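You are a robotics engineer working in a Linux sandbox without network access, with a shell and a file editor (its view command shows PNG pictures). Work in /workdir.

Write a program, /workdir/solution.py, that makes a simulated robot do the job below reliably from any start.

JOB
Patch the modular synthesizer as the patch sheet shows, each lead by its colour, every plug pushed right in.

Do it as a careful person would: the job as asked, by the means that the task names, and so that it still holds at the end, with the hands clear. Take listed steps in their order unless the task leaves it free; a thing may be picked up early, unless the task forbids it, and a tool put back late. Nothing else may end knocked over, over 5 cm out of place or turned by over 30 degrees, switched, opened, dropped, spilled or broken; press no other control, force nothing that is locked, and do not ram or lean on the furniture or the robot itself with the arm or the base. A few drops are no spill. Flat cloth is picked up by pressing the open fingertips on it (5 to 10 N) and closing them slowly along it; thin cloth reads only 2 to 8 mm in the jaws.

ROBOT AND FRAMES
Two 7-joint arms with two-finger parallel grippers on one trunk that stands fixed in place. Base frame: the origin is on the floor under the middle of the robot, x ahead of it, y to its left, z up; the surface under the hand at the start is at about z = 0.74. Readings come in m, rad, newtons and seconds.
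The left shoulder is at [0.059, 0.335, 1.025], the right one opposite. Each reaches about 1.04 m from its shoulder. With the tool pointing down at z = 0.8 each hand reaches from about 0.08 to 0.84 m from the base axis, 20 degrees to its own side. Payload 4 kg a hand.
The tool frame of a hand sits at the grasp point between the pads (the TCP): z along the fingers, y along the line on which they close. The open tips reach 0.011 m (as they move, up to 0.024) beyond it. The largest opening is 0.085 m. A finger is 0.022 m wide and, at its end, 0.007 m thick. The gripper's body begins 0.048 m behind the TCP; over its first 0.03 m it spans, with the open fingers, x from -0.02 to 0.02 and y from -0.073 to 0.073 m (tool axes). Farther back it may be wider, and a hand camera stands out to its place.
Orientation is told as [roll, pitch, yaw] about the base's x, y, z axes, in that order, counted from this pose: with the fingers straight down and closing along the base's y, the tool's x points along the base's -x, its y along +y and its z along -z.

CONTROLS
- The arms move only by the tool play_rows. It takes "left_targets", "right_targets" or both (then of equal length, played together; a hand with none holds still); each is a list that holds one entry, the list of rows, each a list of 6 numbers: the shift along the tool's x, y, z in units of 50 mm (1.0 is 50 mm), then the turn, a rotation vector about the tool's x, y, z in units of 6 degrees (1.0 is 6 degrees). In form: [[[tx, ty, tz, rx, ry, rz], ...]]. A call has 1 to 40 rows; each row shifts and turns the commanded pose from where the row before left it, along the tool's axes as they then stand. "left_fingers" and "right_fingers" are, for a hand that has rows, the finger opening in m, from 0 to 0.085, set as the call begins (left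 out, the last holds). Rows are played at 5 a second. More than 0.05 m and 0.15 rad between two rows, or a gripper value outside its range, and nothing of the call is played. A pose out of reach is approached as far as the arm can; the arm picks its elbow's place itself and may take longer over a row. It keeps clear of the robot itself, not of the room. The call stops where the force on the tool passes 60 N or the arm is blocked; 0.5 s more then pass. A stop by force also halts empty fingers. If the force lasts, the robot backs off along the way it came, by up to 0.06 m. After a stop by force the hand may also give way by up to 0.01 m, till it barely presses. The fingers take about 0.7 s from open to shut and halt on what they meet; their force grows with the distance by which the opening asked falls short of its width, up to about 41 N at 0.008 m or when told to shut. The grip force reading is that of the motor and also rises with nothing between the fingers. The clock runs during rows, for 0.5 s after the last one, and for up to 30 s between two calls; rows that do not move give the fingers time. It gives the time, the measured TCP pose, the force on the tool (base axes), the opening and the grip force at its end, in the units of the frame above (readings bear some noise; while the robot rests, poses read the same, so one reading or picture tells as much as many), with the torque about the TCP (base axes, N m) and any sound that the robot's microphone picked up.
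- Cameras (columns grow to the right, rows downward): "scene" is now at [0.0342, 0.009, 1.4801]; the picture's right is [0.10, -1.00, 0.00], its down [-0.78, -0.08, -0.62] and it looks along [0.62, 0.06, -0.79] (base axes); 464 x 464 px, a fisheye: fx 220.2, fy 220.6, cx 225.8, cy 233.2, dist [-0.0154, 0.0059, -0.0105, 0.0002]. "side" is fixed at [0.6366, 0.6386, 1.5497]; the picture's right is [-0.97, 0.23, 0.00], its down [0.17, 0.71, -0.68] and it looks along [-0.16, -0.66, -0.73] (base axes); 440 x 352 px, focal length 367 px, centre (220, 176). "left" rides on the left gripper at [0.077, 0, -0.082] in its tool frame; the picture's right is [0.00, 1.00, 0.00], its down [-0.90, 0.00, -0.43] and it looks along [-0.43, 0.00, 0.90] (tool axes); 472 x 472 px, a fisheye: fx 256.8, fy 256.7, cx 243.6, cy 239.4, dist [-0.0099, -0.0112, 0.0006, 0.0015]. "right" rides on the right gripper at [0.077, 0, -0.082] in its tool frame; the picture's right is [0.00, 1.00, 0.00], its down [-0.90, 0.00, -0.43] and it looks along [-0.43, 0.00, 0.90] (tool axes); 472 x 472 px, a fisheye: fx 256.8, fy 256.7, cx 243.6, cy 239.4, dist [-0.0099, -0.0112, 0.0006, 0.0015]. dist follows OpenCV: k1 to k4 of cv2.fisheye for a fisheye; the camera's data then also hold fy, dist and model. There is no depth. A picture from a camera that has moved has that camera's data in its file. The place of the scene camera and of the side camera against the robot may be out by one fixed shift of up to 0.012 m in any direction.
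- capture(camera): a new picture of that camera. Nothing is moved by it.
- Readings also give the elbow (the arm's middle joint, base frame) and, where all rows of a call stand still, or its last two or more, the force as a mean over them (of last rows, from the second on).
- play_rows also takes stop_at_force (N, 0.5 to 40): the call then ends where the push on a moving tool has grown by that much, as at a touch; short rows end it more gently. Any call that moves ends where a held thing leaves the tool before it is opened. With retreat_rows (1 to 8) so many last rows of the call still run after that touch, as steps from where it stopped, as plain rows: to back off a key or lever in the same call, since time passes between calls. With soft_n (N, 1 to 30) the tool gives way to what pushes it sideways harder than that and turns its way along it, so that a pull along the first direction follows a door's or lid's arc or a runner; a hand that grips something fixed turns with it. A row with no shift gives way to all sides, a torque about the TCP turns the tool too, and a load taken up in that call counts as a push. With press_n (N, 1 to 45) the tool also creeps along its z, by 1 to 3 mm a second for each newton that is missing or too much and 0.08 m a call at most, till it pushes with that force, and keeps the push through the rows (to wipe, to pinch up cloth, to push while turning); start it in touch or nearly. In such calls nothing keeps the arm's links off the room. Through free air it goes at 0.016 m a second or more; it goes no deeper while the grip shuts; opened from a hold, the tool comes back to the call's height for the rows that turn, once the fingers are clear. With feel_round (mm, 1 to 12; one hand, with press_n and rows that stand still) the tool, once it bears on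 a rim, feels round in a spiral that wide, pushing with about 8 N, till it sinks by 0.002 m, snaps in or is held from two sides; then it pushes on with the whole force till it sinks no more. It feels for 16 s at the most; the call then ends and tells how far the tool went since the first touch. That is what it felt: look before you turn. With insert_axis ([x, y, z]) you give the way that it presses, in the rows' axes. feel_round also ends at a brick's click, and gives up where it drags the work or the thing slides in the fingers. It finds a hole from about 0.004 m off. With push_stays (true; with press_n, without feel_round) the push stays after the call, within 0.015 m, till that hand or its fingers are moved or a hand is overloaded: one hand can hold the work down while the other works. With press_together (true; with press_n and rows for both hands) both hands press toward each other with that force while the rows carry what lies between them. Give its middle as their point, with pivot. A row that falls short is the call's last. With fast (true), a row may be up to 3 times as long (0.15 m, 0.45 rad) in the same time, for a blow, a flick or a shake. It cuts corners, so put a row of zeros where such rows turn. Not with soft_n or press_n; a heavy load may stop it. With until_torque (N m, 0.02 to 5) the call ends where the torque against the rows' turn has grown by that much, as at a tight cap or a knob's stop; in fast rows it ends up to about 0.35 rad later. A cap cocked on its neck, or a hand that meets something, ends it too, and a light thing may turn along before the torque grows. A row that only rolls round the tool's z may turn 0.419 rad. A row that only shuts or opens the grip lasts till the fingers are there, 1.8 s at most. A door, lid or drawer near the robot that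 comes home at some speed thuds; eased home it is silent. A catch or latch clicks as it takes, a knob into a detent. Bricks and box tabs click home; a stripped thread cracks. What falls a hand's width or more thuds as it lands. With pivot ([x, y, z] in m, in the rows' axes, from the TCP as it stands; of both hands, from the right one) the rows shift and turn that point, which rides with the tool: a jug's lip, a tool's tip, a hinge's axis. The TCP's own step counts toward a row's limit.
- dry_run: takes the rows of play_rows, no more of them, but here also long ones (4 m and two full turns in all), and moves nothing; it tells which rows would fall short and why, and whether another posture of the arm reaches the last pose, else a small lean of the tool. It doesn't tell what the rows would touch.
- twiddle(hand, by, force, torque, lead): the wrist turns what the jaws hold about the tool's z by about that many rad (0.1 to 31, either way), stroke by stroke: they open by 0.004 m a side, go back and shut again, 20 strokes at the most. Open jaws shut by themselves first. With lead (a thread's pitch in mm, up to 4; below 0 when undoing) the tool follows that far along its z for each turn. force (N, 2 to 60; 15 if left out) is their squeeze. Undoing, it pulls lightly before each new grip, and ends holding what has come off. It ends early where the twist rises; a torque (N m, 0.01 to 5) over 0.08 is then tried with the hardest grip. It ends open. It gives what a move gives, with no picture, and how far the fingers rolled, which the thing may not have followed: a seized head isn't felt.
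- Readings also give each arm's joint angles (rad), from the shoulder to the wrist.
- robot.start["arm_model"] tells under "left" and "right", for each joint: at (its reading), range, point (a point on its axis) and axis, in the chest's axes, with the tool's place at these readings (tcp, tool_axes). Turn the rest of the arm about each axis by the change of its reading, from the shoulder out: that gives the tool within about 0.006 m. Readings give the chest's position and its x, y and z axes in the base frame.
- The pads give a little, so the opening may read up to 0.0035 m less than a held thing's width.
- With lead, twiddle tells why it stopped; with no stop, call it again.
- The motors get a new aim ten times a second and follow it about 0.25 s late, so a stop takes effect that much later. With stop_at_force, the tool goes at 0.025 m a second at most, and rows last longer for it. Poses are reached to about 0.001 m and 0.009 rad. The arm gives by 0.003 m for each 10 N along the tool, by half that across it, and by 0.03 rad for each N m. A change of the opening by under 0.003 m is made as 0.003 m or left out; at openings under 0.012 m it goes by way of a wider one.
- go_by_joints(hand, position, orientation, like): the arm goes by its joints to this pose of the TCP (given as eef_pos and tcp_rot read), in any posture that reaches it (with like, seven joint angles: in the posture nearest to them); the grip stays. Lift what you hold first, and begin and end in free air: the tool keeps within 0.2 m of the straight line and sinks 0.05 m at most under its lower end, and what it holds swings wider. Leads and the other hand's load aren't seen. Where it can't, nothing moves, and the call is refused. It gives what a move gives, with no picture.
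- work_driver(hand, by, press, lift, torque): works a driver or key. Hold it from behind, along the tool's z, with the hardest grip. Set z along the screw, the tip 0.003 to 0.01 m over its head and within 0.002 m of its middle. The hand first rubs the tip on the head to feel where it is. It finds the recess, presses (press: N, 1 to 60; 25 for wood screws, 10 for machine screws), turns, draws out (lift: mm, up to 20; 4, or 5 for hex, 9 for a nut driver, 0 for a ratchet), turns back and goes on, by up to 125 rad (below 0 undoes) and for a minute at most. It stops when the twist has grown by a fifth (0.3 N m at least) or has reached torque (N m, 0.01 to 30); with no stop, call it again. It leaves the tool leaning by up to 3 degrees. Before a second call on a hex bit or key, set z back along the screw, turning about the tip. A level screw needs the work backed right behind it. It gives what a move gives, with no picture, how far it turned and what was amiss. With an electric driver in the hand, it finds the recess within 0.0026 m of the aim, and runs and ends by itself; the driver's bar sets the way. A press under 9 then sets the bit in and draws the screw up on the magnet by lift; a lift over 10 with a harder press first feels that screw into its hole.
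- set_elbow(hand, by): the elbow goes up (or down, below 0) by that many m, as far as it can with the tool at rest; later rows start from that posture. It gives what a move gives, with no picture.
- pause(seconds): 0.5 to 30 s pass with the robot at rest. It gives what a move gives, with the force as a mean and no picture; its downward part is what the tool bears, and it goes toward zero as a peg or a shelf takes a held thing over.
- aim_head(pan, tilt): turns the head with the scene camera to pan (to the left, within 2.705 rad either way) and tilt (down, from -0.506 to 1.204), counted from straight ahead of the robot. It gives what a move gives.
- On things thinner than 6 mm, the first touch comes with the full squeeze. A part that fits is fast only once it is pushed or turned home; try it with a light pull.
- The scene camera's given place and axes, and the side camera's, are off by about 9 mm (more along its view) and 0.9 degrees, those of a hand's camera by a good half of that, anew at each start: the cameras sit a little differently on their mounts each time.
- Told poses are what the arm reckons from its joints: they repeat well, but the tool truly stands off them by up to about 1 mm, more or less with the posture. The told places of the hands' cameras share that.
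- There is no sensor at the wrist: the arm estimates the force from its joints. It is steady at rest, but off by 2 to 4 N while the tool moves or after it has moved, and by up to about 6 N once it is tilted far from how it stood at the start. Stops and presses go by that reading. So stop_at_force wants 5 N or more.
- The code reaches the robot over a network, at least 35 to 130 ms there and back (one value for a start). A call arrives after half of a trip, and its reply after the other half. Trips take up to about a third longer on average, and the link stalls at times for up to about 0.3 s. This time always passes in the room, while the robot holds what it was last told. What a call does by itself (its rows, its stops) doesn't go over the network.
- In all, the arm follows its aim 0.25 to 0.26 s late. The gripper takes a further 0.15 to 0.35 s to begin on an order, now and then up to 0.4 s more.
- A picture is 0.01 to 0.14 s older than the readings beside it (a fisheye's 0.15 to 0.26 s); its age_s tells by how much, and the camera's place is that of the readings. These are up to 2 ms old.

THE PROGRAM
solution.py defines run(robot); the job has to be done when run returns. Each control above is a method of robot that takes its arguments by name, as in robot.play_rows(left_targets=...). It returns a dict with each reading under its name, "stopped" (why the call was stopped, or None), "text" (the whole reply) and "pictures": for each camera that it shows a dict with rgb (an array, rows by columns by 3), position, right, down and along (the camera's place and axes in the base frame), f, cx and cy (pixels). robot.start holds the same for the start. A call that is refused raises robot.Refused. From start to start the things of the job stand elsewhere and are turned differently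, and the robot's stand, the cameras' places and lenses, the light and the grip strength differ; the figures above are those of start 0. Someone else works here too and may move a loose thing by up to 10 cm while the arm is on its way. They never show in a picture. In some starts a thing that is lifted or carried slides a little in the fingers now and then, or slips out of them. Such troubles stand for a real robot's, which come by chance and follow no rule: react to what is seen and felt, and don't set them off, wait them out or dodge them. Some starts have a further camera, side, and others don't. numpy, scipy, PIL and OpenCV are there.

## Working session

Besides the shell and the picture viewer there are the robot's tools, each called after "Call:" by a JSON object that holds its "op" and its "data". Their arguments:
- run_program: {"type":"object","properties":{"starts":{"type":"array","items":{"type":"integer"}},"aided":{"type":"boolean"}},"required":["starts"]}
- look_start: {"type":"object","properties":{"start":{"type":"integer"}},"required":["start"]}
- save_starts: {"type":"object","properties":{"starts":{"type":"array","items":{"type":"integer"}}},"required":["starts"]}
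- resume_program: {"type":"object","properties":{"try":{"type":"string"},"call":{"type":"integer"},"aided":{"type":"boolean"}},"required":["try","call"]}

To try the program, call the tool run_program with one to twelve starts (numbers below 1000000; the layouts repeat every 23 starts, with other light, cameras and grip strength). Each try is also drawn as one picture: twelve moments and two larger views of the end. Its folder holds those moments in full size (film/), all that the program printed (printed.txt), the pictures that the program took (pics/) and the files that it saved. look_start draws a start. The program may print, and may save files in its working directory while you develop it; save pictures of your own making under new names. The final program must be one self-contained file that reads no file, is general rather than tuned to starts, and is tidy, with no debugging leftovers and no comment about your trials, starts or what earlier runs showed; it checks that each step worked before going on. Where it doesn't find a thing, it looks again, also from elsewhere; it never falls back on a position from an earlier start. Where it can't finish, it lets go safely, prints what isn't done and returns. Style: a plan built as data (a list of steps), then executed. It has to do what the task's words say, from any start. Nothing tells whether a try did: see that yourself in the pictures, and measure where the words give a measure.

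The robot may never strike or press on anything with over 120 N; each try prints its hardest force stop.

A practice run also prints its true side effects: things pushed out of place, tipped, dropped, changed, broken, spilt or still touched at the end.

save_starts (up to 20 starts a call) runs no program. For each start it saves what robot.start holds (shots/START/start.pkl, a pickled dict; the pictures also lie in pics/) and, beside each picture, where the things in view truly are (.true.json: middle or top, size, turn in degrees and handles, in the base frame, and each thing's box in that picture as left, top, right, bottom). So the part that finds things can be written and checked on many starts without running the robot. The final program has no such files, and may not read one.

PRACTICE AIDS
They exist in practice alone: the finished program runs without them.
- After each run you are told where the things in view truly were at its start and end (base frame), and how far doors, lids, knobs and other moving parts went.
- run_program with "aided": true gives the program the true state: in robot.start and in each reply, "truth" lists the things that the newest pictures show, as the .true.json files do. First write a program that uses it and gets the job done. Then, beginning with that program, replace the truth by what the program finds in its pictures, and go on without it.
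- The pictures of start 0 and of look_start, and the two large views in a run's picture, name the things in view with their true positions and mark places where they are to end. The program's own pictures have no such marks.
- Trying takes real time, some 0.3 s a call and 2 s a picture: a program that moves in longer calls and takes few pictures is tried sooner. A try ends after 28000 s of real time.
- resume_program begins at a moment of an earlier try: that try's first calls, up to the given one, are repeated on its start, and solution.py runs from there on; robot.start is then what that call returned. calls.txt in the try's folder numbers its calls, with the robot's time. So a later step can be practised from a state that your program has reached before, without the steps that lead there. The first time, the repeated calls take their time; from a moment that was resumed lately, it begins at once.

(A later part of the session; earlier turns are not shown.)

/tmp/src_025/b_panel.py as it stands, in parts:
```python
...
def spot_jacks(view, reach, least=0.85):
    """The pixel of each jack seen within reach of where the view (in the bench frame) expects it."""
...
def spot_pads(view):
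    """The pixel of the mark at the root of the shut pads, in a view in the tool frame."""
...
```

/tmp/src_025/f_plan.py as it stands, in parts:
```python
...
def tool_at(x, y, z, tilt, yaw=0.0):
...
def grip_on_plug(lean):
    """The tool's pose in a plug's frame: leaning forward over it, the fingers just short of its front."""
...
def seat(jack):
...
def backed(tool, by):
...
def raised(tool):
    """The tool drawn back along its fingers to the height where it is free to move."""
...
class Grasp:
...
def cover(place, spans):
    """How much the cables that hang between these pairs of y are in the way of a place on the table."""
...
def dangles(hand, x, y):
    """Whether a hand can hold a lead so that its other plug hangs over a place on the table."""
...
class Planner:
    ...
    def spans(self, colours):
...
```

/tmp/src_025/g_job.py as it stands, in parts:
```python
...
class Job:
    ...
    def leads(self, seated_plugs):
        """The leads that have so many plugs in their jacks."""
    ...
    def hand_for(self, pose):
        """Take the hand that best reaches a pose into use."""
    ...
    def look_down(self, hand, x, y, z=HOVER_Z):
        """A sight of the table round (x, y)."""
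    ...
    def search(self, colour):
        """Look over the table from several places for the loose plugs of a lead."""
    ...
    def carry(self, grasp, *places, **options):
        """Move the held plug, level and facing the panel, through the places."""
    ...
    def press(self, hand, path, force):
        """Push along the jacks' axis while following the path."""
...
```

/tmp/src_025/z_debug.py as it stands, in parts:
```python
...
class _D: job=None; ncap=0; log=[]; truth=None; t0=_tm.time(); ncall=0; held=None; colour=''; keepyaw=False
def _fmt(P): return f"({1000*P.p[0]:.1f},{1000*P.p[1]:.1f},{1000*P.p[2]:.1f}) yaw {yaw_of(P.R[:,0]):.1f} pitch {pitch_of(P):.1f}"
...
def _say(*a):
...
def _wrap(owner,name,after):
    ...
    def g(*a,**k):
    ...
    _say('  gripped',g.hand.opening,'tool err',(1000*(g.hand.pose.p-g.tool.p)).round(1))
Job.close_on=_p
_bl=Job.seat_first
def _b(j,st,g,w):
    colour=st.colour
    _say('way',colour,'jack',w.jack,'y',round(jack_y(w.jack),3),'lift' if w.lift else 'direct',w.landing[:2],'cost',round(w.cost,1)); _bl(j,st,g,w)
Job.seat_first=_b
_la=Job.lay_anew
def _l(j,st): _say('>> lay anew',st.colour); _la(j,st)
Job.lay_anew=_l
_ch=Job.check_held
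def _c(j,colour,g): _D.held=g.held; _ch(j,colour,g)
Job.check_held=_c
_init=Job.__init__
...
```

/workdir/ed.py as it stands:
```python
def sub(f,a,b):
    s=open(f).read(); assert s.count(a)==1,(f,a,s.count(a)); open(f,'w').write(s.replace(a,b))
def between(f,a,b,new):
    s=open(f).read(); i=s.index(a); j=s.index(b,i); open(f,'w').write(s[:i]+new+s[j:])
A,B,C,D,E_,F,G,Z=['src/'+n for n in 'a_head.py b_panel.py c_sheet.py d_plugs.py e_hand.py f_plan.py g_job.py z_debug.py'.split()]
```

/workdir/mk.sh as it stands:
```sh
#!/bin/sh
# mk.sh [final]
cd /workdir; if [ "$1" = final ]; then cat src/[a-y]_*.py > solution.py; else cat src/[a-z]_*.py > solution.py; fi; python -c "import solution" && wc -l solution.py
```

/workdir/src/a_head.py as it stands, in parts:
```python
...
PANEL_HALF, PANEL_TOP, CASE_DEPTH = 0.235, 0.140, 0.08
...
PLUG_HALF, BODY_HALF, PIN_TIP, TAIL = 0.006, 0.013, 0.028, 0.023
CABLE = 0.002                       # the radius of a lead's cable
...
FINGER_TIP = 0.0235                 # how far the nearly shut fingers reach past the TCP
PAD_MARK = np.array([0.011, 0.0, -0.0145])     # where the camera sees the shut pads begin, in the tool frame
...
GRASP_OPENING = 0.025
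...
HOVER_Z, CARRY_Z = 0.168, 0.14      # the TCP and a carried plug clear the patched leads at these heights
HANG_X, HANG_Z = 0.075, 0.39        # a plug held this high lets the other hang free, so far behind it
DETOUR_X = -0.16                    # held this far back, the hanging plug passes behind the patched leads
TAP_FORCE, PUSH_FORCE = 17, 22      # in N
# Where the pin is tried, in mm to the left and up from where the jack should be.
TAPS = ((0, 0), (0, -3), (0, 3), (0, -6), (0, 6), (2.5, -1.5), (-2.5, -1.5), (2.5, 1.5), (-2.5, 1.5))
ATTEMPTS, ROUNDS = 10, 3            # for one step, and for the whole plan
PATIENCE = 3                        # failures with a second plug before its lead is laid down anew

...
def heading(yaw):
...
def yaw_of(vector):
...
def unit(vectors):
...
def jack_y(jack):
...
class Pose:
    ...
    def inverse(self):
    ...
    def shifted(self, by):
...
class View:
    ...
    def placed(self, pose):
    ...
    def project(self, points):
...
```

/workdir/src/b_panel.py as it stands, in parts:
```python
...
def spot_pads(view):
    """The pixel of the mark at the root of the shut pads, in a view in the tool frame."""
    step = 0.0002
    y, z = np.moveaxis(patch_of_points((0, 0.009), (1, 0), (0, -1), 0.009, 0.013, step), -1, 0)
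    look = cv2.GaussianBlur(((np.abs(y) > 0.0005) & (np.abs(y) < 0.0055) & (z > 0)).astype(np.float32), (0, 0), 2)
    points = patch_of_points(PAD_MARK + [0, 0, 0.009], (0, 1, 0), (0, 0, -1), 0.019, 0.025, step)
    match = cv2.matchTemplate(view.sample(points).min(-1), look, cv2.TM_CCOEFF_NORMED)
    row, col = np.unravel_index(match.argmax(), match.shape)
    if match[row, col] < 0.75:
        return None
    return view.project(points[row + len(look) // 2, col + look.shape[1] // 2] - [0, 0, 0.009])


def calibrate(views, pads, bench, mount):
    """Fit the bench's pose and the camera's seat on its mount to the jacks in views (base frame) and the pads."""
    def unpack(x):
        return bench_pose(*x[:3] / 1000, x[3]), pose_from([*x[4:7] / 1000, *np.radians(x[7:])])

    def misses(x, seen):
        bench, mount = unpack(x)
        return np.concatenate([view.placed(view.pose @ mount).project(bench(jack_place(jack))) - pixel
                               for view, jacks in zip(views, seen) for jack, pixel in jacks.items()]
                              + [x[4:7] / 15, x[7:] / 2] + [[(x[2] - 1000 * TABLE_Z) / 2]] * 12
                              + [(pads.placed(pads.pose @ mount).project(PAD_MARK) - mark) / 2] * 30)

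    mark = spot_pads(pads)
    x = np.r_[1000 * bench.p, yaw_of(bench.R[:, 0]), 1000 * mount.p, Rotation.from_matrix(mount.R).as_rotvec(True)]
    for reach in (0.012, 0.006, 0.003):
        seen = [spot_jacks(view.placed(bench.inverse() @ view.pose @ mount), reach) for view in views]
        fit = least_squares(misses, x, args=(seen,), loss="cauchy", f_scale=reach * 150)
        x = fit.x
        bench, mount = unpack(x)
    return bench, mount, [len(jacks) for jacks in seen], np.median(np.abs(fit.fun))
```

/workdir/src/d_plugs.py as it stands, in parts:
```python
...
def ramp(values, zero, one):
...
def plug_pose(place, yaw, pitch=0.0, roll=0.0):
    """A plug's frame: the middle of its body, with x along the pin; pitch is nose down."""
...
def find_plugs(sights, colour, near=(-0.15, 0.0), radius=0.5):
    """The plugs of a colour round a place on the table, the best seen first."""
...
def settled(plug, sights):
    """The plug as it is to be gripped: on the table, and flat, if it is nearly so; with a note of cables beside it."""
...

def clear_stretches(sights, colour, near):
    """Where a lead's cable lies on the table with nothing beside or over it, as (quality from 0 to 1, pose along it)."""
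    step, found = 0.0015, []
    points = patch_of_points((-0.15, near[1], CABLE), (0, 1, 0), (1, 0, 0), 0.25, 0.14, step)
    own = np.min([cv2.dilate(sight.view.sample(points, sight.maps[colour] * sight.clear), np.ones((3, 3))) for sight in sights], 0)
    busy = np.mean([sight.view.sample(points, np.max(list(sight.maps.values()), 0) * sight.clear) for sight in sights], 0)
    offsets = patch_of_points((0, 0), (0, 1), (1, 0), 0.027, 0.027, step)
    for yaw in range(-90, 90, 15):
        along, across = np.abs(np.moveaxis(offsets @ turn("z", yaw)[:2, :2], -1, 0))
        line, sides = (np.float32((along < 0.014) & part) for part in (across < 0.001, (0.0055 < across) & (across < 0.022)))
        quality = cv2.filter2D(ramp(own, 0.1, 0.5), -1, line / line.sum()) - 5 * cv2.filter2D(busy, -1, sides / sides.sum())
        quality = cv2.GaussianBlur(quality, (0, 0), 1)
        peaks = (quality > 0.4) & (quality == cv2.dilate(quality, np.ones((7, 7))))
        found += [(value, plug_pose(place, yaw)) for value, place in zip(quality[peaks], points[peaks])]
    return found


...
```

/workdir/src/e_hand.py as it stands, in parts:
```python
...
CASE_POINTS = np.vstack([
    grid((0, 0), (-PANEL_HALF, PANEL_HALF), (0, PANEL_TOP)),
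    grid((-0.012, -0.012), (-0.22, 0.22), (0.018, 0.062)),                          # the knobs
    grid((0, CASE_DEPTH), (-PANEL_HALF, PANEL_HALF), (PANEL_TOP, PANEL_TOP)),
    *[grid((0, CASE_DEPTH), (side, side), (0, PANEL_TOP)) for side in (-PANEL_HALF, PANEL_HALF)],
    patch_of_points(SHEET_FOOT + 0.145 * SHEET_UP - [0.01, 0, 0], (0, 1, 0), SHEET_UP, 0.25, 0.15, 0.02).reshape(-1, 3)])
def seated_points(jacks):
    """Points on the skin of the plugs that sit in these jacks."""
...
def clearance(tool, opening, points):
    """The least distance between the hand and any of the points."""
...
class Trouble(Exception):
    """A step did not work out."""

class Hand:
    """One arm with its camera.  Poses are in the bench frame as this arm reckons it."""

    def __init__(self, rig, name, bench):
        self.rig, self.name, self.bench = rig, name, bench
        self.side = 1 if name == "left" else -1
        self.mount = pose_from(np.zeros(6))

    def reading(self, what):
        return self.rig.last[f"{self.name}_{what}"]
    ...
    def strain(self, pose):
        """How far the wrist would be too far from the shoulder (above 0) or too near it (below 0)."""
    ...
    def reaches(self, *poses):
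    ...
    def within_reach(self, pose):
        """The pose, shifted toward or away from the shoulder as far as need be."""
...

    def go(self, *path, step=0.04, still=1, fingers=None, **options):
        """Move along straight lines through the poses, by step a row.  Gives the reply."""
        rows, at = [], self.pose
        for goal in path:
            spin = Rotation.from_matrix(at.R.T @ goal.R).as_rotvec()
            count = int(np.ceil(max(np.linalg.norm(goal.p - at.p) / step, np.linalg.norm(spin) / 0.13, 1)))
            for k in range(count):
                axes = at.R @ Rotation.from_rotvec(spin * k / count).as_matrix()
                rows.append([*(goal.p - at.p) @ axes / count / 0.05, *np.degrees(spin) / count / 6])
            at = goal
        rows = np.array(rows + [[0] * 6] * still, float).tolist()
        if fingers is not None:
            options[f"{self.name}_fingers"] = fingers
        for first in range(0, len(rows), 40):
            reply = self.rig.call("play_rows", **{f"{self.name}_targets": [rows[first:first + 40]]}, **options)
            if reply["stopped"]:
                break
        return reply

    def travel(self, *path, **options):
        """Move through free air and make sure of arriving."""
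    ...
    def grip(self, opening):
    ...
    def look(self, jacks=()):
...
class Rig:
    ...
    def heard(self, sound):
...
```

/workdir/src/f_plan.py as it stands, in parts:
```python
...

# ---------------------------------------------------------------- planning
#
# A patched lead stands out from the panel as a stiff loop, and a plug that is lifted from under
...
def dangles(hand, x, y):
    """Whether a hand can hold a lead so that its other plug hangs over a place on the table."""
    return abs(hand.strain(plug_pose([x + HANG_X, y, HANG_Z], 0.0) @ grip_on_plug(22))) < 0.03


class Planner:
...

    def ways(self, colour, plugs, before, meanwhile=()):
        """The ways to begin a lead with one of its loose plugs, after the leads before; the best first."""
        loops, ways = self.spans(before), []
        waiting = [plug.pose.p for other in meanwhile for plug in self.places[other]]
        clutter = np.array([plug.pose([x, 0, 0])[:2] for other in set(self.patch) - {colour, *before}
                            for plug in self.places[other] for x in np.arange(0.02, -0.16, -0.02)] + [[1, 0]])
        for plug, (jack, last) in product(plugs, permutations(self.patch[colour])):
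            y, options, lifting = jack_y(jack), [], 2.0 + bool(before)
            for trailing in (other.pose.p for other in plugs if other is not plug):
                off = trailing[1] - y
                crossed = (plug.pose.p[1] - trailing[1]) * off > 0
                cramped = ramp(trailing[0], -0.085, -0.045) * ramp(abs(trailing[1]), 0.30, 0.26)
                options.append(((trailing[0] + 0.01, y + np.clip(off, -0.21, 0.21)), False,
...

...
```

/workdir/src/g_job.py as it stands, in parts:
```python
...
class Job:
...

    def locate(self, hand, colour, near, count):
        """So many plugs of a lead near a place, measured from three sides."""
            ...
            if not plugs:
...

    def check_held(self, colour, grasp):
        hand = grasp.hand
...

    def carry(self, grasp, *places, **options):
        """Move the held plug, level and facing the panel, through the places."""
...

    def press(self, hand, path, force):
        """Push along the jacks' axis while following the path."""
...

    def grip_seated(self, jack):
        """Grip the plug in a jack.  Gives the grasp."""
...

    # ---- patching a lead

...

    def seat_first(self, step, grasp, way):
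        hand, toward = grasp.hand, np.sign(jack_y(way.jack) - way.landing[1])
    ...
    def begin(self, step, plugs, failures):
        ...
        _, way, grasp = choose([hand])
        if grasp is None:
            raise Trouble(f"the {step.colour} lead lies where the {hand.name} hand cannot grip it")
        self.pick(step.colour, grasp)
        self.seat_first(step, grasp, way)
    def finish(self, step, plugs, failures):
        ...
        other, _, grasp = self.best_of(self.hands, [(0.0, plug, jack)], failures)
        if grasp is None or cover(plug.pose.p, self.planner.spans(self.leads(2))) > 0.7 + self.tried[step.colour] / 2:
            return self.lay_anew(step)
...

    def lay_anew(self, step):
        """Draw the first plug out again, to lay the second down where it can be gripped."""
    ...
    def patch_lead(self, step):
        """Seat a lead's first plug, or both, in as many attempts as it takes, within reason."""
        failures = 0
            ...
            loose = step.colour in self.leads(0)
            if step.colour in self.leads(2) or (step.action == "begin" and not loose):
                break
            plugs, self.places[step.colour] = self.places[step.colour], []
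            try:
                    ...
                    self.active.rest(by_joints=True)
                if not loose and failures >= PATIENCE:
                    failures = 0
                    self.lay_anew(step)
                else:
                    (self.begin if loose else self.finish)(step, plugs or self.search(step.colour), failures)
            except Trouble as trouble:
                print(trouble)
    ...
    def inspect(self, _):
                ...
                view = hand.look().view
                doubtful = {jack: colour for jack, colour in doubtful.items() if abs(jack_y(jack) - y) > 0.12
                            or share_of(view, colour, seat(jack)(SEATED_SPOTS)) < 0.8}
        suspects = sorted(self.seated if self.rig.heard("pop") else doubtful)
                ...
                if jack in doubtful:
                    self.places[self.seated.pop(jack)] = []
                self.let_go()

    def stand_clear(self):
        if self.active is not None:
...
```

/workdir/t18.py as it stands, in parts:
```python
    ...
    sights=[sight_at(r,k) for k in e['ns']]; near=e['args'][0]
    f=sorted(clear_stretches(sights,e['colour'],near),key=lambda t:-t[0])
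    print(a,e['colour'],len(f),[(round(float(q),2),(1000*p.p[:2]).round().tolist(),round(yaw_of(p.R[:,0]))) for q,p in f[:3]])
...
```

View /workdir/v/s.png

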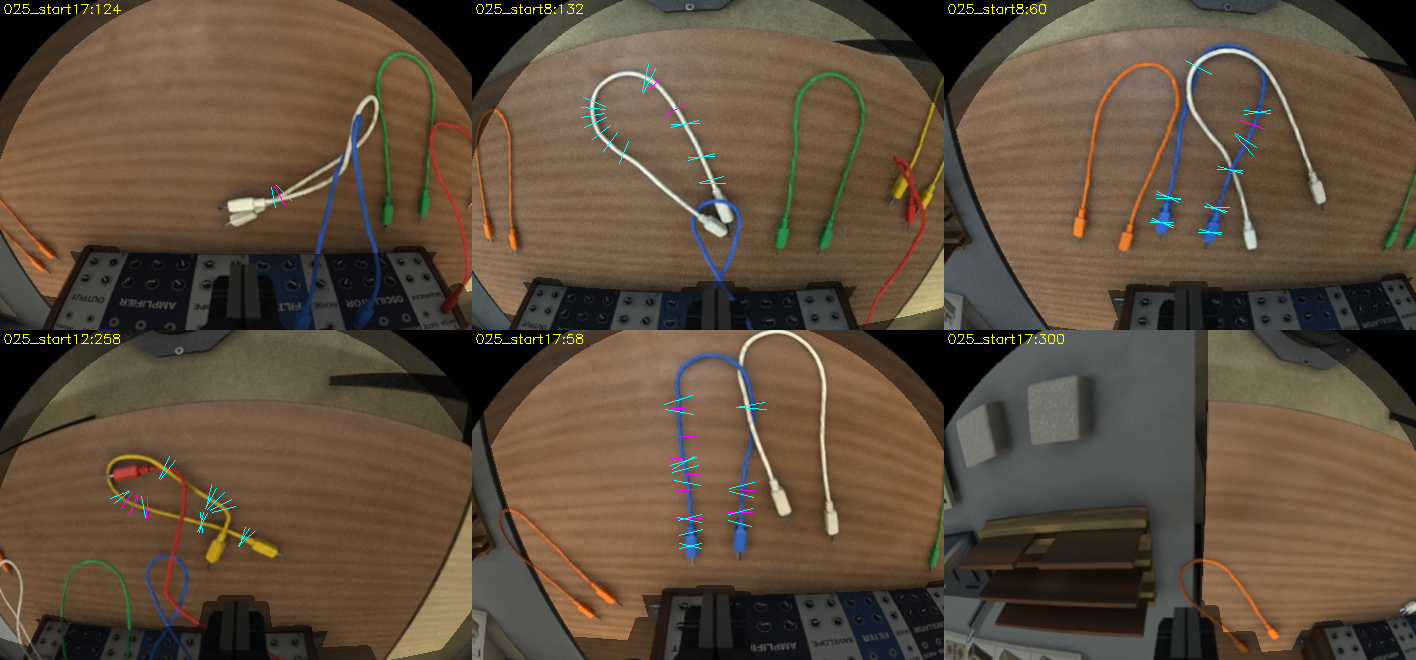

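```bash
cd /workdir && cat > /tmp/e1.py <<'EOF'
exec(open('ed.py').read())
# --- head
sub(A,'''DETOUR_X = -0.16                    # held this far back, the hanging plug passes behind the patched leads
''','''TOP_Z = 0.5                         # held this high, the hanging plug passes over the patched leads
BEND = np.array([0.05, 0.0, 0.02])  # where the cable of a held plug turns down, in the tool frame
''')
sub(A,'TAP_FORCE, PUSH_FORCE = 17, 22      # in N','TAP_FORCE, PUSH_FORCE, PULL_FORCE = 17, 22, 12      # in N')
sub(A,'ATTEMPTS, ROUNDS = 10, 3  ','ATTEMPTS, ROUNDS = 10, 6  ')
sub(A,'# failures with a second plug before its lead is laid down anew','# failures with a plug before its lead is laid down anew')
# --- panel
sub(B,'''"""The pixel of the mark at the root of the shut pads, in a view in the tool frame."""''','''"""The pixel of the mark at the root of the shut pads, if it shows in this view (in the tool frame), as a list."""''')
sub(B,'''    if match[row, col] < 0.75:
        return None
    return view.project(points[row + len(look) // 2, col + look.shape[1] // 2] - [0, 0, 0.009])
''','''    mark = view.project(points[row + len(look) // 2, col + look.shape[1] // 2] - [0, 0, 0.009])
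    return [mark] if match[row, col] > 0.75 else []
''')
sub(B,"+ [(pads.placed(pads.pose @ mount).project(PAD_MARK) - mark) / 2] * 30)","+ [(pads.placed(pads.pose @ mount).project(PAD_MARK) - mark) / 2 for mark in marks] * 30)")
sub(B,"    mark = spot_pads(pads)\n","    marks = spot_pads(pads)\n")
# --- hand
sub(E_,'''class Hand:
''','''class Missed(Trouble):
    """The jaws found no plug where one was expected."""


class Hand:
''')
sub(E_,'''    def go(self, *path,''','''    def stretched(self, pose):
        """A pose high over the table, leaned away from the shoulder as far as it takes to reach it."""
        bend = pose(BEND)
        axis = np.cross(unit((bend - self.shoulder) * [1, 1, 0]), [0, 0, 1])
        for angle in np.arange(0, 41, 5) * ramp(pose.p[2], 0.2, 0.3):
            lean = Rotation.from_rotvec(angle * axis, degrees=True).as_matrix()
            leaned = Pose(bend + lean @ (pose.p - bend), lean @ pose.R)
            if self.strain(leaned) <= 0:
                break
        return leaned

    def go(self, *path,''')
# --- plan
sub(F,'''    return abs(hand.strain(plug_pose([x + HANG_X, y, HANG_Z], 0.0) @ grip_on_plug(22))) < 0.03
''','''    return abs(hand.strain(hand.stretched(plug_pose([x + HANG_X, y, HANG_Z], 0.0) @ grip_on_plug(22)))) < 0.02
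''')
sub(F,'''# ---------------------------------------------------------------- planning
''','''def best_pinch(hand, stretches, loops, obstacles):
    """The best grasp of a cable on one of its clear stretches, or None."""
    grasps = []
    for quality, pose in stretches:
        tool = tool_at(*pose.p[:2], FINGER_TIP, 0.0, yaw_of(pose.R[:, 0]))
        if hand.reaches(tool, raised(tool)) and clearance(tool, GRASP_OPENING, obstacles) > 0.02:
            cost = 2 * cover(pose.p, loops) - 3 * quality + 2 * pose.p[0] + abs(yaw_of(pose.R[:, 0])) / 300
            grasps.append(Grasp(hand, tool, tool.inverse() @ pose, GRASP_OPENING, cost))
    return min(grasps, key=lambda grasp: grasp.cost, default=None)


# ---------------------------------------------------------------- planning
''')
sub(F,'''    def ways(self, colour, plugs, before, meanwhile=()):''','''    def clutter(self, colours):
        """Points of the table under these loose leads, and one far from it."""
        return np.array([plug.pose([x, 0, 0])[:2] for colour in colours
                         for plug in self.places[colour] for x in np.arange(0.02, -0.16, -0.02)] + [[1, 0]])

    def lane(self, hand, colour, done):
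        """Where a hand can lay a loose lead out on free table: the y of its plugs, and of its middle."""
        loops, clutter = self.spans(done), self.clutter(set(self.patch) - {colour, *done})

        def cost(y, middle):
            places = np.linspace([-0.1, y], [-0.2, middle], 4)
            nearest = np.linalg.norm(clutter[:, None] - places, axis=-1).min()
            return (4 * sum(cover(place + [0, side], loops) for place in places[:2] for side in (-0.04, 0.04))
                    + 4 * ramp(nearest, 0.08, 0.02) + 3 * min(abs(y - jack_y(jack)) for jack in self.patch[colour])
                    + 9 * (not dangles(hand, -0.08 - HANG_X, y)) + 9 * (not hand.reaches(tool_at(-0.23, middle, FINGER_TIP, 0.0)))
                    + 20 * (not any(self.served(-0.1, y, jack) for jack in self.patch[colour])))

        lanes = [(y, y + off) for y in np.arange(-0.32, 0.29, 0.02) for off in (-0.08, 0.08) if -0.33 < y + off < 0.29]
        return min(lanes, key=lambda lane: cost(*lane))

    def ways(self, colour, plugs, before, meanwhile=()):''')
sub(F,'''        clutter = np.array([plug.pose([x, 0, 0])[:2] for other in set(self.patch) - {colour, *before}
                            for plug in self.places[other] for x in np.arange(0.02, -0.16, -0.02)] + [[1, 0]])
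        for plug, (jack''','''        clutter = self.clutter(set(self.patch) - {colour, *before})
        for plug, (jack''')
# --- job
between(G,'    def locate(self','    def check_held','''    def look_round(self, hand, near):
        """Three sights of a place on the table, from different sides."""
        side = 0.05 if hand.pose.p[1] > near[1] else -0.05
        x = min(near[0], -0.045 if abs(near[1]) < PANEL_HALF + 0.03 else 0.03)
        return [self.look_down(hand, x + back, near[1] + left) for back, left in ((0, side), (-0.06, 0), (0, -side))]

    def locate(self, hand, colour, near, count):
        """So many plugs of a lead near a place, measured from three sides."""
        for _ in range(3):
            sights = self.look_round(hand, near)
            plugs = sorted(find_plugs(sights, colour, near, 0.17),
                           key=lambda plug: np.linalg.norm(plug.pose.p - near) - 0.6 * plug.overlap)[:count]
            if not plugs:
                raise Trouble(f"the {colour} lead is not where it was expected")
            if min(np.linalg.norm((plug.pose.p - near)[:2]) for plug in plugs) < 0.05:
                break
            near = plugs[0].pose.p
        return [settled(plug, sights) for plug in plugs]

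    # ---- handling a plug

    @property
    def obstacles(self):
        return np.vstack([CASE_POINTS, seated_points(self.seated)])

    def open_over(self, grasp):
        """Come down with the fingers shut, to slip past cables, and open them just above the grasp."""
        hand = grasp.hand
        hand.travel(raised(grasp.tool), fingers=0.0, still=0)
        hand.travel(backed(grasp.tool, 0.018), step=0.025)
        hand.grip(grasp.opening)

    def aim_again(self, colour, grasp):
        """Follow a plug that has shifted since it was measured, as when the hand has brushed its cable."""
        hand, due = grasp.hand, grasp.tool @ grasp.held
        plugs = [plug for plug in find_plugs([hand.look(self.seated)], colour, due.p, 0.04) if plug.overlap > 0.7]
        if plugs:
            shift = min(((plug.pose.p - due.p) * [1, 1, 0] for plug in plugs), key=np.linalg.norm)
            ahead = heading(yaw_of(due.R[:, 0]))
            if due.p[2] > PLUG_HALF + 0.002 or abs(shift @ ahead) < 0.004:      # one sight places only a flat plug lengthwise
                shift -= ahead * (shift @ ahead)
            tool = grasp.tool.shifted(shift)
            if 0.002 < np.linalg.norm(shift) < 0.03 and clearance(tool, grasp.opening, self.obstacles) > 0.003:
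                grasp.tool = tool
                hand.travel(backed(tool, 0.018), step=0.01)

    def close_on(self, colour, grasp):
        """Lower the open jaws round a plug and shut them."""
        hand = grasp.hand
        if hand.go(grasp.tool, step=0.005, stop_at_force=10)["stopped"]:
            raise Trouble(f"the fingers met something beside the {colour} plug")
        hand.grip(0.0)
        if not hand.holds_plug:
            width = hand.opening
            hand.grip(grasp.opening)
            raise (Missed if width < 0.006 else Trouble)(f"the fingers closed to {1000 * width:.1f} mm, not on the {colour} plug")

    def pick(self, colour, grasp):
        """Take a plug off the table and raise it clear of the patched leads."""
        hand = grasp.hand
        self.open_over(grasp)
        self.aim_again(colour, grasp)
        self.close_on(colour, grasp)
        self.shelf = grasp.tool
        grasp.held = grasp.held.shifted(grasp.held.R[:, 2] * max(0.0, hand.opening / 2 - PLUG_HALF - 0.0003))   # it lay on an edge
        hand.travel(raised(grasp.tool), step=0.02, still=0)

''')
between(G,'    def carry(self','    def press(self','''    def carry(self, grasp, *places, yaw=0.0, **options):
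        """Move what is held through the places: level, as far as the arm reaches so, and heading along yaw."""
        hand = grasp.hand
        hand.travel(*[hand.within_reach(hand.stretched(plug_pose(place, yaw) @ grasp.held.inverse())) for place in places], **options)

    def hoist(self, grasp, x, yaw=0.0):
        """Lift a lead at x till it hangs free, stopping if it catches on another."""
        y = (grasp.hand.pose @ grasp.held).p[1]
        self.carry(grasp, [x - 0.02, y, 0.2], [x, y, HANG_Z], [x, y, TOP_Z], yaw=yaw, step=0.005, still=0, stop_at_force=PULL_FORCE)

    def lay_down(self, grasp, way):
        """Lift the lead till its other plug hangs free, and lay that on the table with its pin to the panel."""
        x, y, _ = way.landing
        self.hoist(grasp, -0.16 if self.seated else min((grasp.hand.pose @ grasp.held).p[0], -0.06))
        self.carry(grasp, [x + HANG_X, y, TOP_Z], [x + HANG_X, y, HANG_Z], step=0.018, still=6)
        self.carry(grasp, [x + 0.02, y, HANG_Z - 0.08], [x - 0.05, y, 0.2],
                   [x - 0.09, (y + jack_y(way.jack)) / 2, CARRY_Z], step=0.02, still=0)

''')
between(G,'    def grip_seated(self','    # ---- patching a lead','''    def unseat(self, jack):
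        """Note that a jack is empty again."""
        if jack in self.seated:
            self.places[self.seated.pop(jack)] = []

    def grip_seated(self, jack):
        """Grip the plug in a jack.  Gives the grasp."""
        tool = seat(jack) @ grip_on_plug(22)
        grasp = Grasp(self.hand_for(raised(tool)), tool, grip_on_plug(22).inverse(), GRASP_OPENING, 0.0)
        self.open_over(grasp)
        try:
            self.close_on(self.seated[jack], grasp)
        except Missed:
            self.unseat(jack)
            raise
        return grasp

    def let_go(self):
        """Put down what the working hand holds, and rise."""
        hand = self.active
        if self.shelf is not None and hand.opening > 0.001:
            if np.linalg.norm(hand.pose.p - self.shelf.p) > 0.02:
                hand.go(raised(hand.pose), raised(self.shelf), backed(self.shelf, 0.025), step=0.025)
                hand.go(backed(self.shelf, 0.001), step=0.005, stop_at_force=8)
            hand.grip(max(GRASP_OPENING, hand.opening + 0.008))
        self.shelf = None
        hand.go(raised(hand.pose), step=0.025)

''')
sub(G,'''    def seat_first(self''','''    def buried(self, colour, plug):
        """Whether a plug lies too deep under the patched leads.  Each laying anew makes this less strict."""
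        return cover(plug.pose.p, self.planner.spans(self.leads(2))) > 0.7 + self.tried[colour] / 2

    def seat_first(self''')
sub(G,'''        if grasp is None:
            raise Trouble(f"the {step.colour} lead lies where the {hand.name} hand cannot grip it")
''','''        if grasp is None or self.buried(step.colour, way.plug):
            return self.lay_out(step, plugs)
''')
sub(G,"if grasp is None or cover(plug.pose.p, self.planner.spans(self.leads(2))) > 0.7 + self.tried[step.colour] / 2:","if grasp is None or self.buried(step.colour, plug):")
sub(G,'''    def lay_anew(self, step):''','''    def lay_out(self, step, plugs):
        """Pinch a loose lead by its cable, lift it clear of the others and lay it where the table is free."""
        self.tried[step.colour] += 1
        ys = [np.mean([plug.pose.p[1] for plug in plugs])] if plugs else []
        for y in (*ys, 0.0, 0.22, -0.24):
            hand = self.hand_for(tool_at(-0.16, y, HOVER_Z, 14))
            stretches = clear_stretches(self.look_round(hand, (-0.16, y)), step.colour, y)
            grasp = best_pinch(hand, stretches, self.planner.spans(self.leads(2)), self.obstacles)
            if grasp:
                break
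        else:
            raise Trouble(f"the {step.colour} lead lies where neither a plug nor its cable can be gripped")
        self.open_over(grasp)
        hand.go(grasp.tool, step=0.004, stop_at_force=7)
        hand.grip(0.0)
        self.shelf = hand.pose
        if hand.opening < 0.001:
            raise Trouble(f"the fingers missed the {step.colour} cable")
        y, middle = self.planner.lane(hand, step.colour, self.leads(2))
        yaw = 45 * np.sign(middle - y)
        hand.travel(backed(grasp.tool, 0.06), step=0.02, still=0)
        self.hoist(grasp, -0.24, yaw)
        self.carry(grasp, [-0.08, y, TOP_Z], [-0.08, y, HANG_Z - 0.05], yaw=yaw, step=0.018, still=6)
        self.carry(grasp, [-0.23, middle, 0.02], yaw=yaw, step=0.02)
        self.shelf = hand.pose
        self.let_go()

    def lay_anew(self, step):''')
sub(G,'''            if step.colour in self.leads(2) or (step.action == "begin" and not loose):
                break
''','''            if step.colour in self.leads(2) or (step.action == "begin" and not loose) or self.rig.heard("pop"):
                break
''')
sub(G,'''                if not loose and failures >= PATIENCE:
                    failures = 0
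                    self.lay_anew(step)
                else:
                    (self.begin if loose else self.finish)(step, plugs or self.search(step.colour), failures)
''','''                if failures < PATIENCE:
                    (self.begin if loose else self.finish)(step, plugs or self.search(step.colour), failures)
                    continue
                failures = 0
                if loose:
                    self.lay_out(step, plugs)
                else:
                    self.lay_anew(step)
''')
sub(G,'''"""Seat a lead's first plug, or both, in as many attempts as it takes, within reason."""''','''"""Seat a lead's first plug, or both, in several attempts.  If a plug is heard to pop out, that is seen to first."""''')
sub(G,'''                doubtful = {jack: colour for jack, colour in doubtful.items() if abs(jack_y(jack) - y) > 0.12
                            or share_of''','''                empty = spot_jacks(view, 0.003, 0.8)
                doubtful = {jack: colour for jack, colour in doubtful.items() if abs(jack_y(jack) - y) > 0.12
                            or jack in empty or share_of''')
sub(G,'''                    self.places[self.seated.pop(jack)] = []
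                self.let_go()

    def stand_clear''','''                    self.unseat(jack)
                self.let_go()

    def stand_clear''')
sub(D,'def clear_stretches(sights, colour, near):','def clear_stretches(sights, colour, y):')
sub(D,'''"""Where a lead's cable lies on the table with nothing beside or over it, as (quality from 0 to 1, pose along it)."""''','''"""Where round y a lead's cable lies on the table with nothing beside or over it, as (quality, pose along it)."""''')
sub(D,'(-0.15, near[1], CABLE)','(-0.15, y, CABLE)')
# debug
sub(Z,"Job.close_on=_p\n","""Job.close_on=_p
_aa=Job.aim_again
def _a(j,colour,g):
    t=g.tool; _aa(j,colour,g); _say('  aim due',_fmt(t@g.held),'shift',(1000*(g.tool.p-t.p)).round(1))
Job.aim_again=_a
_lo=Job.lay_out
def _o(j,st,pl): _say('>> lay out',st.colour); _D.colour=st.colour; _lo(j,st,pl)
Job.lay_out=_o
_wrap(_G,'best_pinch',lambda r,*a:_say('pinch',r and _fmt(r.tool@r.held),r and round(r.cost,2),len(a[1])))
_wrap(Planner,'lane',lambda r,p,h,*a:_say('lane',np.round(r,2),'opening',h.opening))
_wrap(Job,'hoist',lambda r,j,g,*a:_say('  hoisted',_fmt(g.hand.pose@g.held),'q',np.round(g.hand.reading('joint angles'),1),g.hand.opening))
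""")
EOF
python /tmp/e1.py && sed -i "s/e\['colour'\],near)/e['colour'],near[1])/" t18.py && ./mk.sh
```

```text
1524 solution.py
```

Call:
{"op": "run_program", "data": {"starts": [8,17,18,19], "aided": true}}

```text
start 8: the program ran to its end; ended at 609 s after 340 calls; force stops 0; side effects: none; picture: runs/026_start8/film.png
truly, at the start (base frame, m): yellow patch lead middle [0.439, 0.335, 0.743]; yellow patch plug middle [0.55, 0.334, 0.746], turned -104.0 degrees; yellow patch plug middle [0.536, 0.282, 0.746], turned -104.0 degrees; green patch lead middle [0.503, 0.177, 0.743]; green patch plug middle [0.611, 0.201, 0.746], turned -92.0 degrees; green patch plug middle [0.609, 0.147, 0.746], turned -92.0 degrees; red patch lead middle [0.471, 0.075, 0.743]; red patch plug middle [0.582, 0.087, 0.746], turned -98.0 degrees; red patch plug middle [0.574, 0.033, 0.746], turned -98.0 degrees; white patch lead middle [0.487, -0.086, 0.744]; white patch plug middle [0.549, -0.002, 0.746], turned -58.0 degrees; white patch plug middle [0.611, -0.067, 0.746], turned -73.0 degrees; blue patch lead middle [0.49, -0.113, 0.743]; blue patch plug middle [0.601, -0.112, 0.746], turned -100.0 degrees; blue patch plug middle [0.589, -0.162, 0.746], turned -103.0 degrees; orange patch lead middle [0.504, -0.19, 0.743]
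truly, at the end (base frame, m): yellow patch lead middle [0.614, 0.095, 0.831]; yellow patch plug middle [0.69, -0.009, 0.848], turned -92.0 degrees; yellow patch plug middle [0.69, 0.2, 0.848], turned -90.0 degrees; green patch lead middle [0.601, -0.027, 0.817]; green patch plug middle [0.69, -0.07, 0.848], turned -90.0 degrees; green patch plug middle [0.69, 0.02, 0.848], turned -90.0 degrees; red patch lead middle [0.617, 0.174, 0.801]; red patch plug middle [0.69, 0.23, 0.848], turned -90.0 degrees; red patch plug middle [0.69, 0.17, 0.848], turned 157.0 degrees; white patch lead middle [0.6, -0.152, 0.806]; white patch plug middle [0.69, -0.16, 0.848], turned 90.0 degrees; white patch plug middle [0.69, -0.13, 0.848], turned 84.0 degrees; blue patch lead middle [0.599, 0.08, 0.813]; blue patch plug middle [0.69, 0.05, 0.848], turned -90.0 degrees; blue patch plug middle [0.69, 0.11, 0.848], turned -90.0 degrees; orange patch lead middle [0.595, -0.066, 0.819]
seated 12 real 972

start 17: the program ran to its end; ended at 691 s after 369 calls; force stops 0; side effects: none; picture: runs/026_start17/film.png
truly, at the start (base frame, m): yellow patch lead middle [0.513, 0.385, 0.743]; yellow patch plug middle [0.623, 0.366, 0.746], turned -114.0 degrees; yellow patch plug middle [0.601, 0.316, 0.746], turned -114.0 degrees; green patch lead middle [0.531, 0.16, 0.743]; green patch plug middle [0.628, 0.215, 0.746], turned -74.0 degrees; green patch plug middle [0.642, 0.163, 0.746], turned -74.0 degrees; red patch lead middle [0.534, 0.028, 0.743]; red patch plug middle [0.625, 0.092, 0.746], turned -69.0 degrees; red patch plug middle [0.645, 0.042, 0.746], turned -69.0 degrees; white patch lead middle [0.487, -0.089, 0.743]; white patch plug middle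 [0.599, -0.032, 0.746], turned -70.0 degrees; white patch plug middle [0.579, -0.09, 0.746], turned -64.0 degrees; blue patch lead middle [0.518, -0.153, 0.744]; blue patch plug middle [0.623, -0.128, 0.746], turned -89.0 degrees; blue patch plug middle [0.629, -0.177, 0.746], turned -92.0 degrees; orange patch lead middle [0.633, -0.378, 0.743]
truly, at the end (base frame, m): yellow patch lead middle [0.611, 0.094, 0.829]; yellow patch plug middle [0.69, -0.01, 0.848], turned -90.0 degrees; yellow patch plug middle [0.69, 0.2, 0.848], turned -90.0 degrees; green patch lead middle [0.6, -0.027, 0.819]; green patch plug middle [0.69, -0.07, 0.848], turned -90.0 degrees; green patch plug middle [0.69, 0.02, 0.848], turned -90.0 degrees; red patch lead middle [0.601, 0.2, 0.808]; red patch plug middle [0.69, 0.17, 0.848], turned -91.0 degrees; red patch plug middle [0.69, 0.23, 0.848], turned -90.0 degrees; white patch lead middle [0.607, -0.134, 0.803]; white patch plug middle [0.69, -0.13, 0.848], turned 90.0 degrees; white patch plug middle [0.69, -0.16, 0.848], turned 90.0 degrees; blue patch lead middle [0.605, 0.085, 0.804]; blue patch plug middle [0.69, 0.05, 0.848], turned -90.0 degrees; blue patch plug middle [0.69, 0.11, 0.848], turned -90.0 degrees; orange patch lead middle [0.595, -0.065, 0.819]
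seated 12 real 1104

start 18: the program ran to its end; ended at 583 s after 321 calls; force stops 0; side effects: none; picture: runs/026_start18/film.png
truly, at the start (base frame, m): yellow patch lead middle [0.517, 0.342, 0.743]; yellow patch plug middle [0.628, 0.338, 0.746], turned -106.0 degrees; yellow patch plug middle [0.612, 0.286, 0.746], turned -106.0 degrees; green patch lead middle [0.547, 0.172, 0.743]; green patch plug middle [0.655, 0.199, 0.746], turned -90.0 degrees; green patch plug middle [0.655, 0.145, 0.746], turned -90.0 degrees; red patch lead middle [0.54, 0.097, 0.743]; red patch plug middle [0.651, 0.103, 0.746], turned -101.0 degrees; red patch plug middle [0.641, 0.05, 0.746], turned -101.0 degrees; white patch lead middle [0.561, -0.059, 0.743]; white patch plug middle [0.655, 0.0, 0.746], turned -72.0 degrees; white patch plug middle [0.672, -0.051, 0.746], turned -72.0 degrees; blue patch lead middle [0.511, -0.169, 0.743]; blue patch plug middle [0.619, -0.14, 0.746], turned -89.0 degrees; blue patch plug middle [0.62, -0.194, 0.746], turned -89.0 degrees; orange patch lead middle [0.594, -0.314, 0.743]
truly, at the end (base frame, m): yellow patch lead middle [0.616, 0.095, 0.833]; yellow patch plug middle [0.69, -0.01, 0.848], turned -90.0 degrees; yellow patch plug middle [0.69, 0.2, 0.848], turned -90.0 degrees; green patch lead middle [0.602, -0.024, 0.809]; green patch plug middle [0.69, -0.07, 0.848], turned -86.0 degrees; green patch plug middle [0.69, 0.021, 0.848], turned -91.0 degrees; red patch lead middle [0.598, 0.199, 0.804]; red patch plug middle [0.69, 0.23, 0.848], turned -90.0 degrees; red patch plug middle [0.69, 0.17, 0.848], turned -90.0 degrees; white patch lead middle [0.61, -0.134, 0.796]; white patch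 plug middle [0.69, -0.13, 0.848], turned -90.0 degrees; white patch plug middle [0.689, -0.16, 0.848], turned -90.0 degrees; blue patch lead middle [0.598, 0.081, 0.814]; blue patch plug middle [0.69, 0.05, 0.848], turned -90.0 degrees; blue patch plug middle [0.69, 0.11, 0.848], turned -90.0 degrees; orange patch lead middle [0.595, -0.065, 0.817]
seated 12 real 1017

start 19: the program ran to its end; ended at 5016 s after 3810 calls; force stops 0; side effects: none; picture: runs/026_start19/film.png
truly, at the start (base frame, m): yellow patch lead middle [0.495, 0.474, 0.743]; yellow patch plug middle [0.599, 0.435, 0.746], turned -125.0 degrees; yellow patch plug middle [0.568, 0.39, 0.746], turned -125.0 degrees; green patch lead middle [0.483, 0.236, 0.743]; green patch plug middle [0.591, 0.297, 0.746], turned -64.0 degrees; green patch plug middle [0.58, 0.229, 0.746], turned -71.0 degrees; red patch lead middle [0.524, 0.148, 0.743]; red patch plug middle [0.628, 0.171, 0.746], turned -92.0 degrees; red patch plug middle [0.635, 0.119, 0.746], turned -92.0 degrees; white patch lead middle [0.56, 0.085, 0.743]; white patch plug middle [0.675, 0.075, 0.746], turned -124.0 degrees; white patch plug middle [0.645, 0.03, 0.746], turned -124.0 degrees; blue patch lead middle [0.436, -0.031, 0.742]; blue patch plug middle [0.541, 0.008, 0.746], turned -84.0 degrees; blue patch plug middle [0.546, -0.046, 0.746], turned -84.0 degrees; orange patch lead middle [0.542, -0.211, 0.743]
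truly, at the end (base frame, m): yellow patch lead middle [0.619, 0.196, 0.814]; yellow patch plug middle [0.69, 0.09, 0.848], turned -92.0 degrees; yellow patch plug middle [0.69, 0.3, 0.848], turned -90.0 degrees; green patch lead middle [0.644, 0.08, 0.803]; green patch plug middle [0.69, 0.03, 0.848], turned -89.0 degrees; green patch plug middle [0.69, 0.12, 0.848], turned -90.0 degrees; red patch lead middle [0.595, 0.3, 0.807]; red patch plug middle [0.689, 0.33, 0.848], turned -90.0 degrees; red patch plug middle [0.69, 0.27, 0.848], turned -90.0 degrees; white patch lead middle [0.687, 0.129, 0.806]; white patch plug middle [0.662, 0.194, 0.749], turned 84.0 degrees; white patch plug middle [0.614, 0.121, 0.746], turned -122.0 degrees; blue patch lead middle [0.649, 0.183, 0.793]; blue patch plug middle [0.69, 0.15, 0.848], turned -90.0 degrees; blue patch plug middle [0.69, 0.21, 0.848], turned -90.0 degrees; orange patch lead middle [0.592, 0.03, 0.827]
seated 10 real 7309
```

```bash
cd /workdir; for s in 8 17 18; do echo == $s; grep -E '>>|plan|way |pop|pinch|lane' runs/026_start$s/log.txt | cut -c1-140; done; echo == 19; grep -E '>>|plan|way |pop|pinch|lane' runs/026_start19/log.txt | cut -c1-140 | head -60
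```

```text
== 8
[64s c27] plan b:red b:blue f:blue b:white f:white b:green f:green f:red b:yellow f:yellow b:orange f:orange i:None
[91s c40] way red jack 0 y 0.21 lift [-0.1   0.29] cost 3.5
[149s c66] way blue jack 6 y 0.03 direct [-0.1048 -0.18  ] cost 0.0
[212s c108] >> lay out white
[221s c114] pinch (-220.5,-47.8,2.0) yaw 0.0 pitch -0.0 -3.21 29
[230s c119] lane [-0.12 -0.04] opening 0.0032
[292s c145] way white jack 13 y -0.18 direct [-0.0653 -0.0784] cost 1.5
[357s c189] way green jack 7 y 0.0 direct [-0.0831  0.1809] cost 3.5
[466s c256] way yellow jack 1 y 0.18 direct [-0.1439  0.3155] cost 0.7
[540s c300] way orange jack 11 y -0.12 direct [-0.101 -0.274] cost 2.5
[609s c340] >> all leads are patched
== 17
[65s c27] plan b:red b:blue f:blue b:white f:white b:green f:green f:red b:yellow f:yellow b:orange f:orange i:None
[92s c40] way red jack 0 y 0.21 lift [-0.1   0.32] cost 5.0
[154s c66] way blue jack 6 y 0.03 direct [-0.0649 -0.18  ] cost 1.1
[245s c119] >> the fingers closed to 0.0 mm, not on the white plug
[298s c145] way white jack 12 y -0.15 lift [-0.1  -0.04] cost 7.4
[398s c193] way green jack 7 y 0.0 direct [-0.0666  0.1936] cost 2.2
[466s c235] >> the fingers met something beside the red plug
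[530s c275] way yellow jack 1 y 0.18 direct [-0.0689  0.353 ] cost 0.4
[616s c323] way orange jack 11 y -0.12 direct [ 0.0412 -0.33  ] cost 1.1
[691s c369] >> all leads are patched
== 18
[62s c27] plan b:white b:green f:green b:red f:red b:blue f:blue f:white b:yellow f:yellow b:orange f:orange i:None
[90s c40] way white jack 12 y -0.15 lift [-0.14 -0.26] cost 5.2
[146s c65] way green jack 7 y 0.0 lift [-0.1  -0.11] cost 2.0
[244s c114] way red jack 0 y 0.21 lift [-0.1  0.1] cost 4.9
[336s c164] way blue jack 6 y 0.03 direct [-0.0727 -0.18  ] cost 1.4
[448s c238] way yellow jack 1 y 0.18 direct [-0.0677  0.3187] cost 0.4
[524s c284] way orange jack 11 y -0.12 direct [ 0.0051 -0.3056] cost 0.8
[583s c321] >> all leads are patched
== 19
[64s c27] plan b:green b:red f:red b:blue f:blue b:white f:white f:green b:yellow f:yellow b:orange f:orange i:None
[92s c40] way green jack 10 y -0.09 lift [-0.14 -0.23] cost 8.0
[151s c67] way red jack 0 y 0.21 direct [-0.0613  0.    ] cost 1.4
[224s c115] way blue jack 6 y 0.03 direct [-0.149  -0.1652] cost 0.0
[291s c158] way white jack 12 y -0.15 lift [-0.1  -0.04] cost 3.0
[335s c177] >> lay anew white
[352s c183]     play   {'heard': 'pop'} (-50.1,-150.0,107.8) yaw 0.2 pitch -0.2 [ 2 -1  0]    TRUE (-50.2,-149.8,107.0) yaw -0 tilt 0
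[352s c183] way white jack 13 y -0.18 lift [-0.1  -0.07] cost 3.0
[445s c227] >> the green lead is not where it was expected
[454s c236] >> lay anew green
[472s c242]     play   {'heard': 'pop'} (-49.3,-90.0,108.4) yaw 0.1 pitch -0.0 [2 0 1]    TRUE (-48.9,-89.8,108.0) yaw 1 tilt 0
[472s c242] way green jack 7 y 0.0 lift [-0.1  -0.08] cost 3.3
[521s c264] >> lay anew green
[537s c270]     play   {'heard': 'pop'} (-49.1,-0.5,107.8) yaw 0.3 pitch -0.0 [ 2 -1  0]    TRUE (-48.6,0.2,107.0) yaw 1 tilt 0
[537s c270] way green jack 7 y 0.0 lift [-0.1  -0.08] cost 8.6
[586s c291] >> lay anew green
[601s c297]     play   {'heard': 'pop'} (-48.6,-0.4,108.9) yaw 0.1 pitch 0.1 [ 1  1 -1]    TRUE (-47.6,0.2,109.0) yaw -0 tilt 0
[601s c297] way green jack 7 y 0.0 lift [-0.1  -0.11] cost 9.8
[667s c325] >> the fingers closed to 0.0 mm, not on the green plug
[714s c355]     play  row 7 (left hand): the arm was blocked {'heard': 'pop, pop, thud'} (-65.6,-11.0,158.7) yaw -6.5 pitch -0.7 [ 0 -4  0] 
[714s c355] >> the left hand did not get where it was sent: stopped in row 7 (left hand): the arm was blocked; the commanded pose is now the
[817s c424] >> the fingers closed to 0.0 mm, not on the white plug
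[828s c431] >> the fingers closed to 0.0 mm, not on the white plug
[829s c432] plan b:white b:yellow f:yellow b:orange f:orange f:white i:None
[849s c448] >> lay out white
[862s c454] pinch None None 0
[867s c460] pinch None None 0
[872s c466] pinch None None 0
[879s c472] pinch None None 0
[879s c472] >> the white lead lies where neither a plug nor its cable can be gripped
[900s c489] >> lay out white
[914s c495] pinch None None 0
[919s c501] pinch None None 0
[925s c507] pinch None None 1
[932s c513] pinch None None 0
[932s c513] >> the white lead lies where neither a plug nor its cable can be gripped
[953s c530] >> lay out white
[968s c536] pinch None None 0
[973s c542] pinch None None 0
[979s c548] pinch None None 0
[986s c554] pinch None None 0
[986s c554] >> the white lead lies where neither a plug nor its cable can be gripped
[987s c555] >> lay out white
[992s c561] pinch None None 0
[998s c567] pinch None None 0
[1005s c573] pinch None None 0
[1005s c573] >> the white lead lies where neither a plug nor its cable can be gripped
[1024s c588] >> lay out white
[1040s c594] pinch None None 0
[1044s c600] pinch None None 0
[1050s c606] pinch None None 0
[1057s c612] pinch None None 0
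[1057s c612] >> the white lead lies where neither a plug nor its cable can be gripped
[1079s c629] >> lay out white
[1094s c635] pinch None None 0
[1099s c641] pinch None None 0
[1105s c647] pinch None None 0
[1112s c653] pinch None None 0
[1112s c653] >> the white lead lies where neither a plug nor its cable can be gripped
[1114s c654] >> lay out white
```

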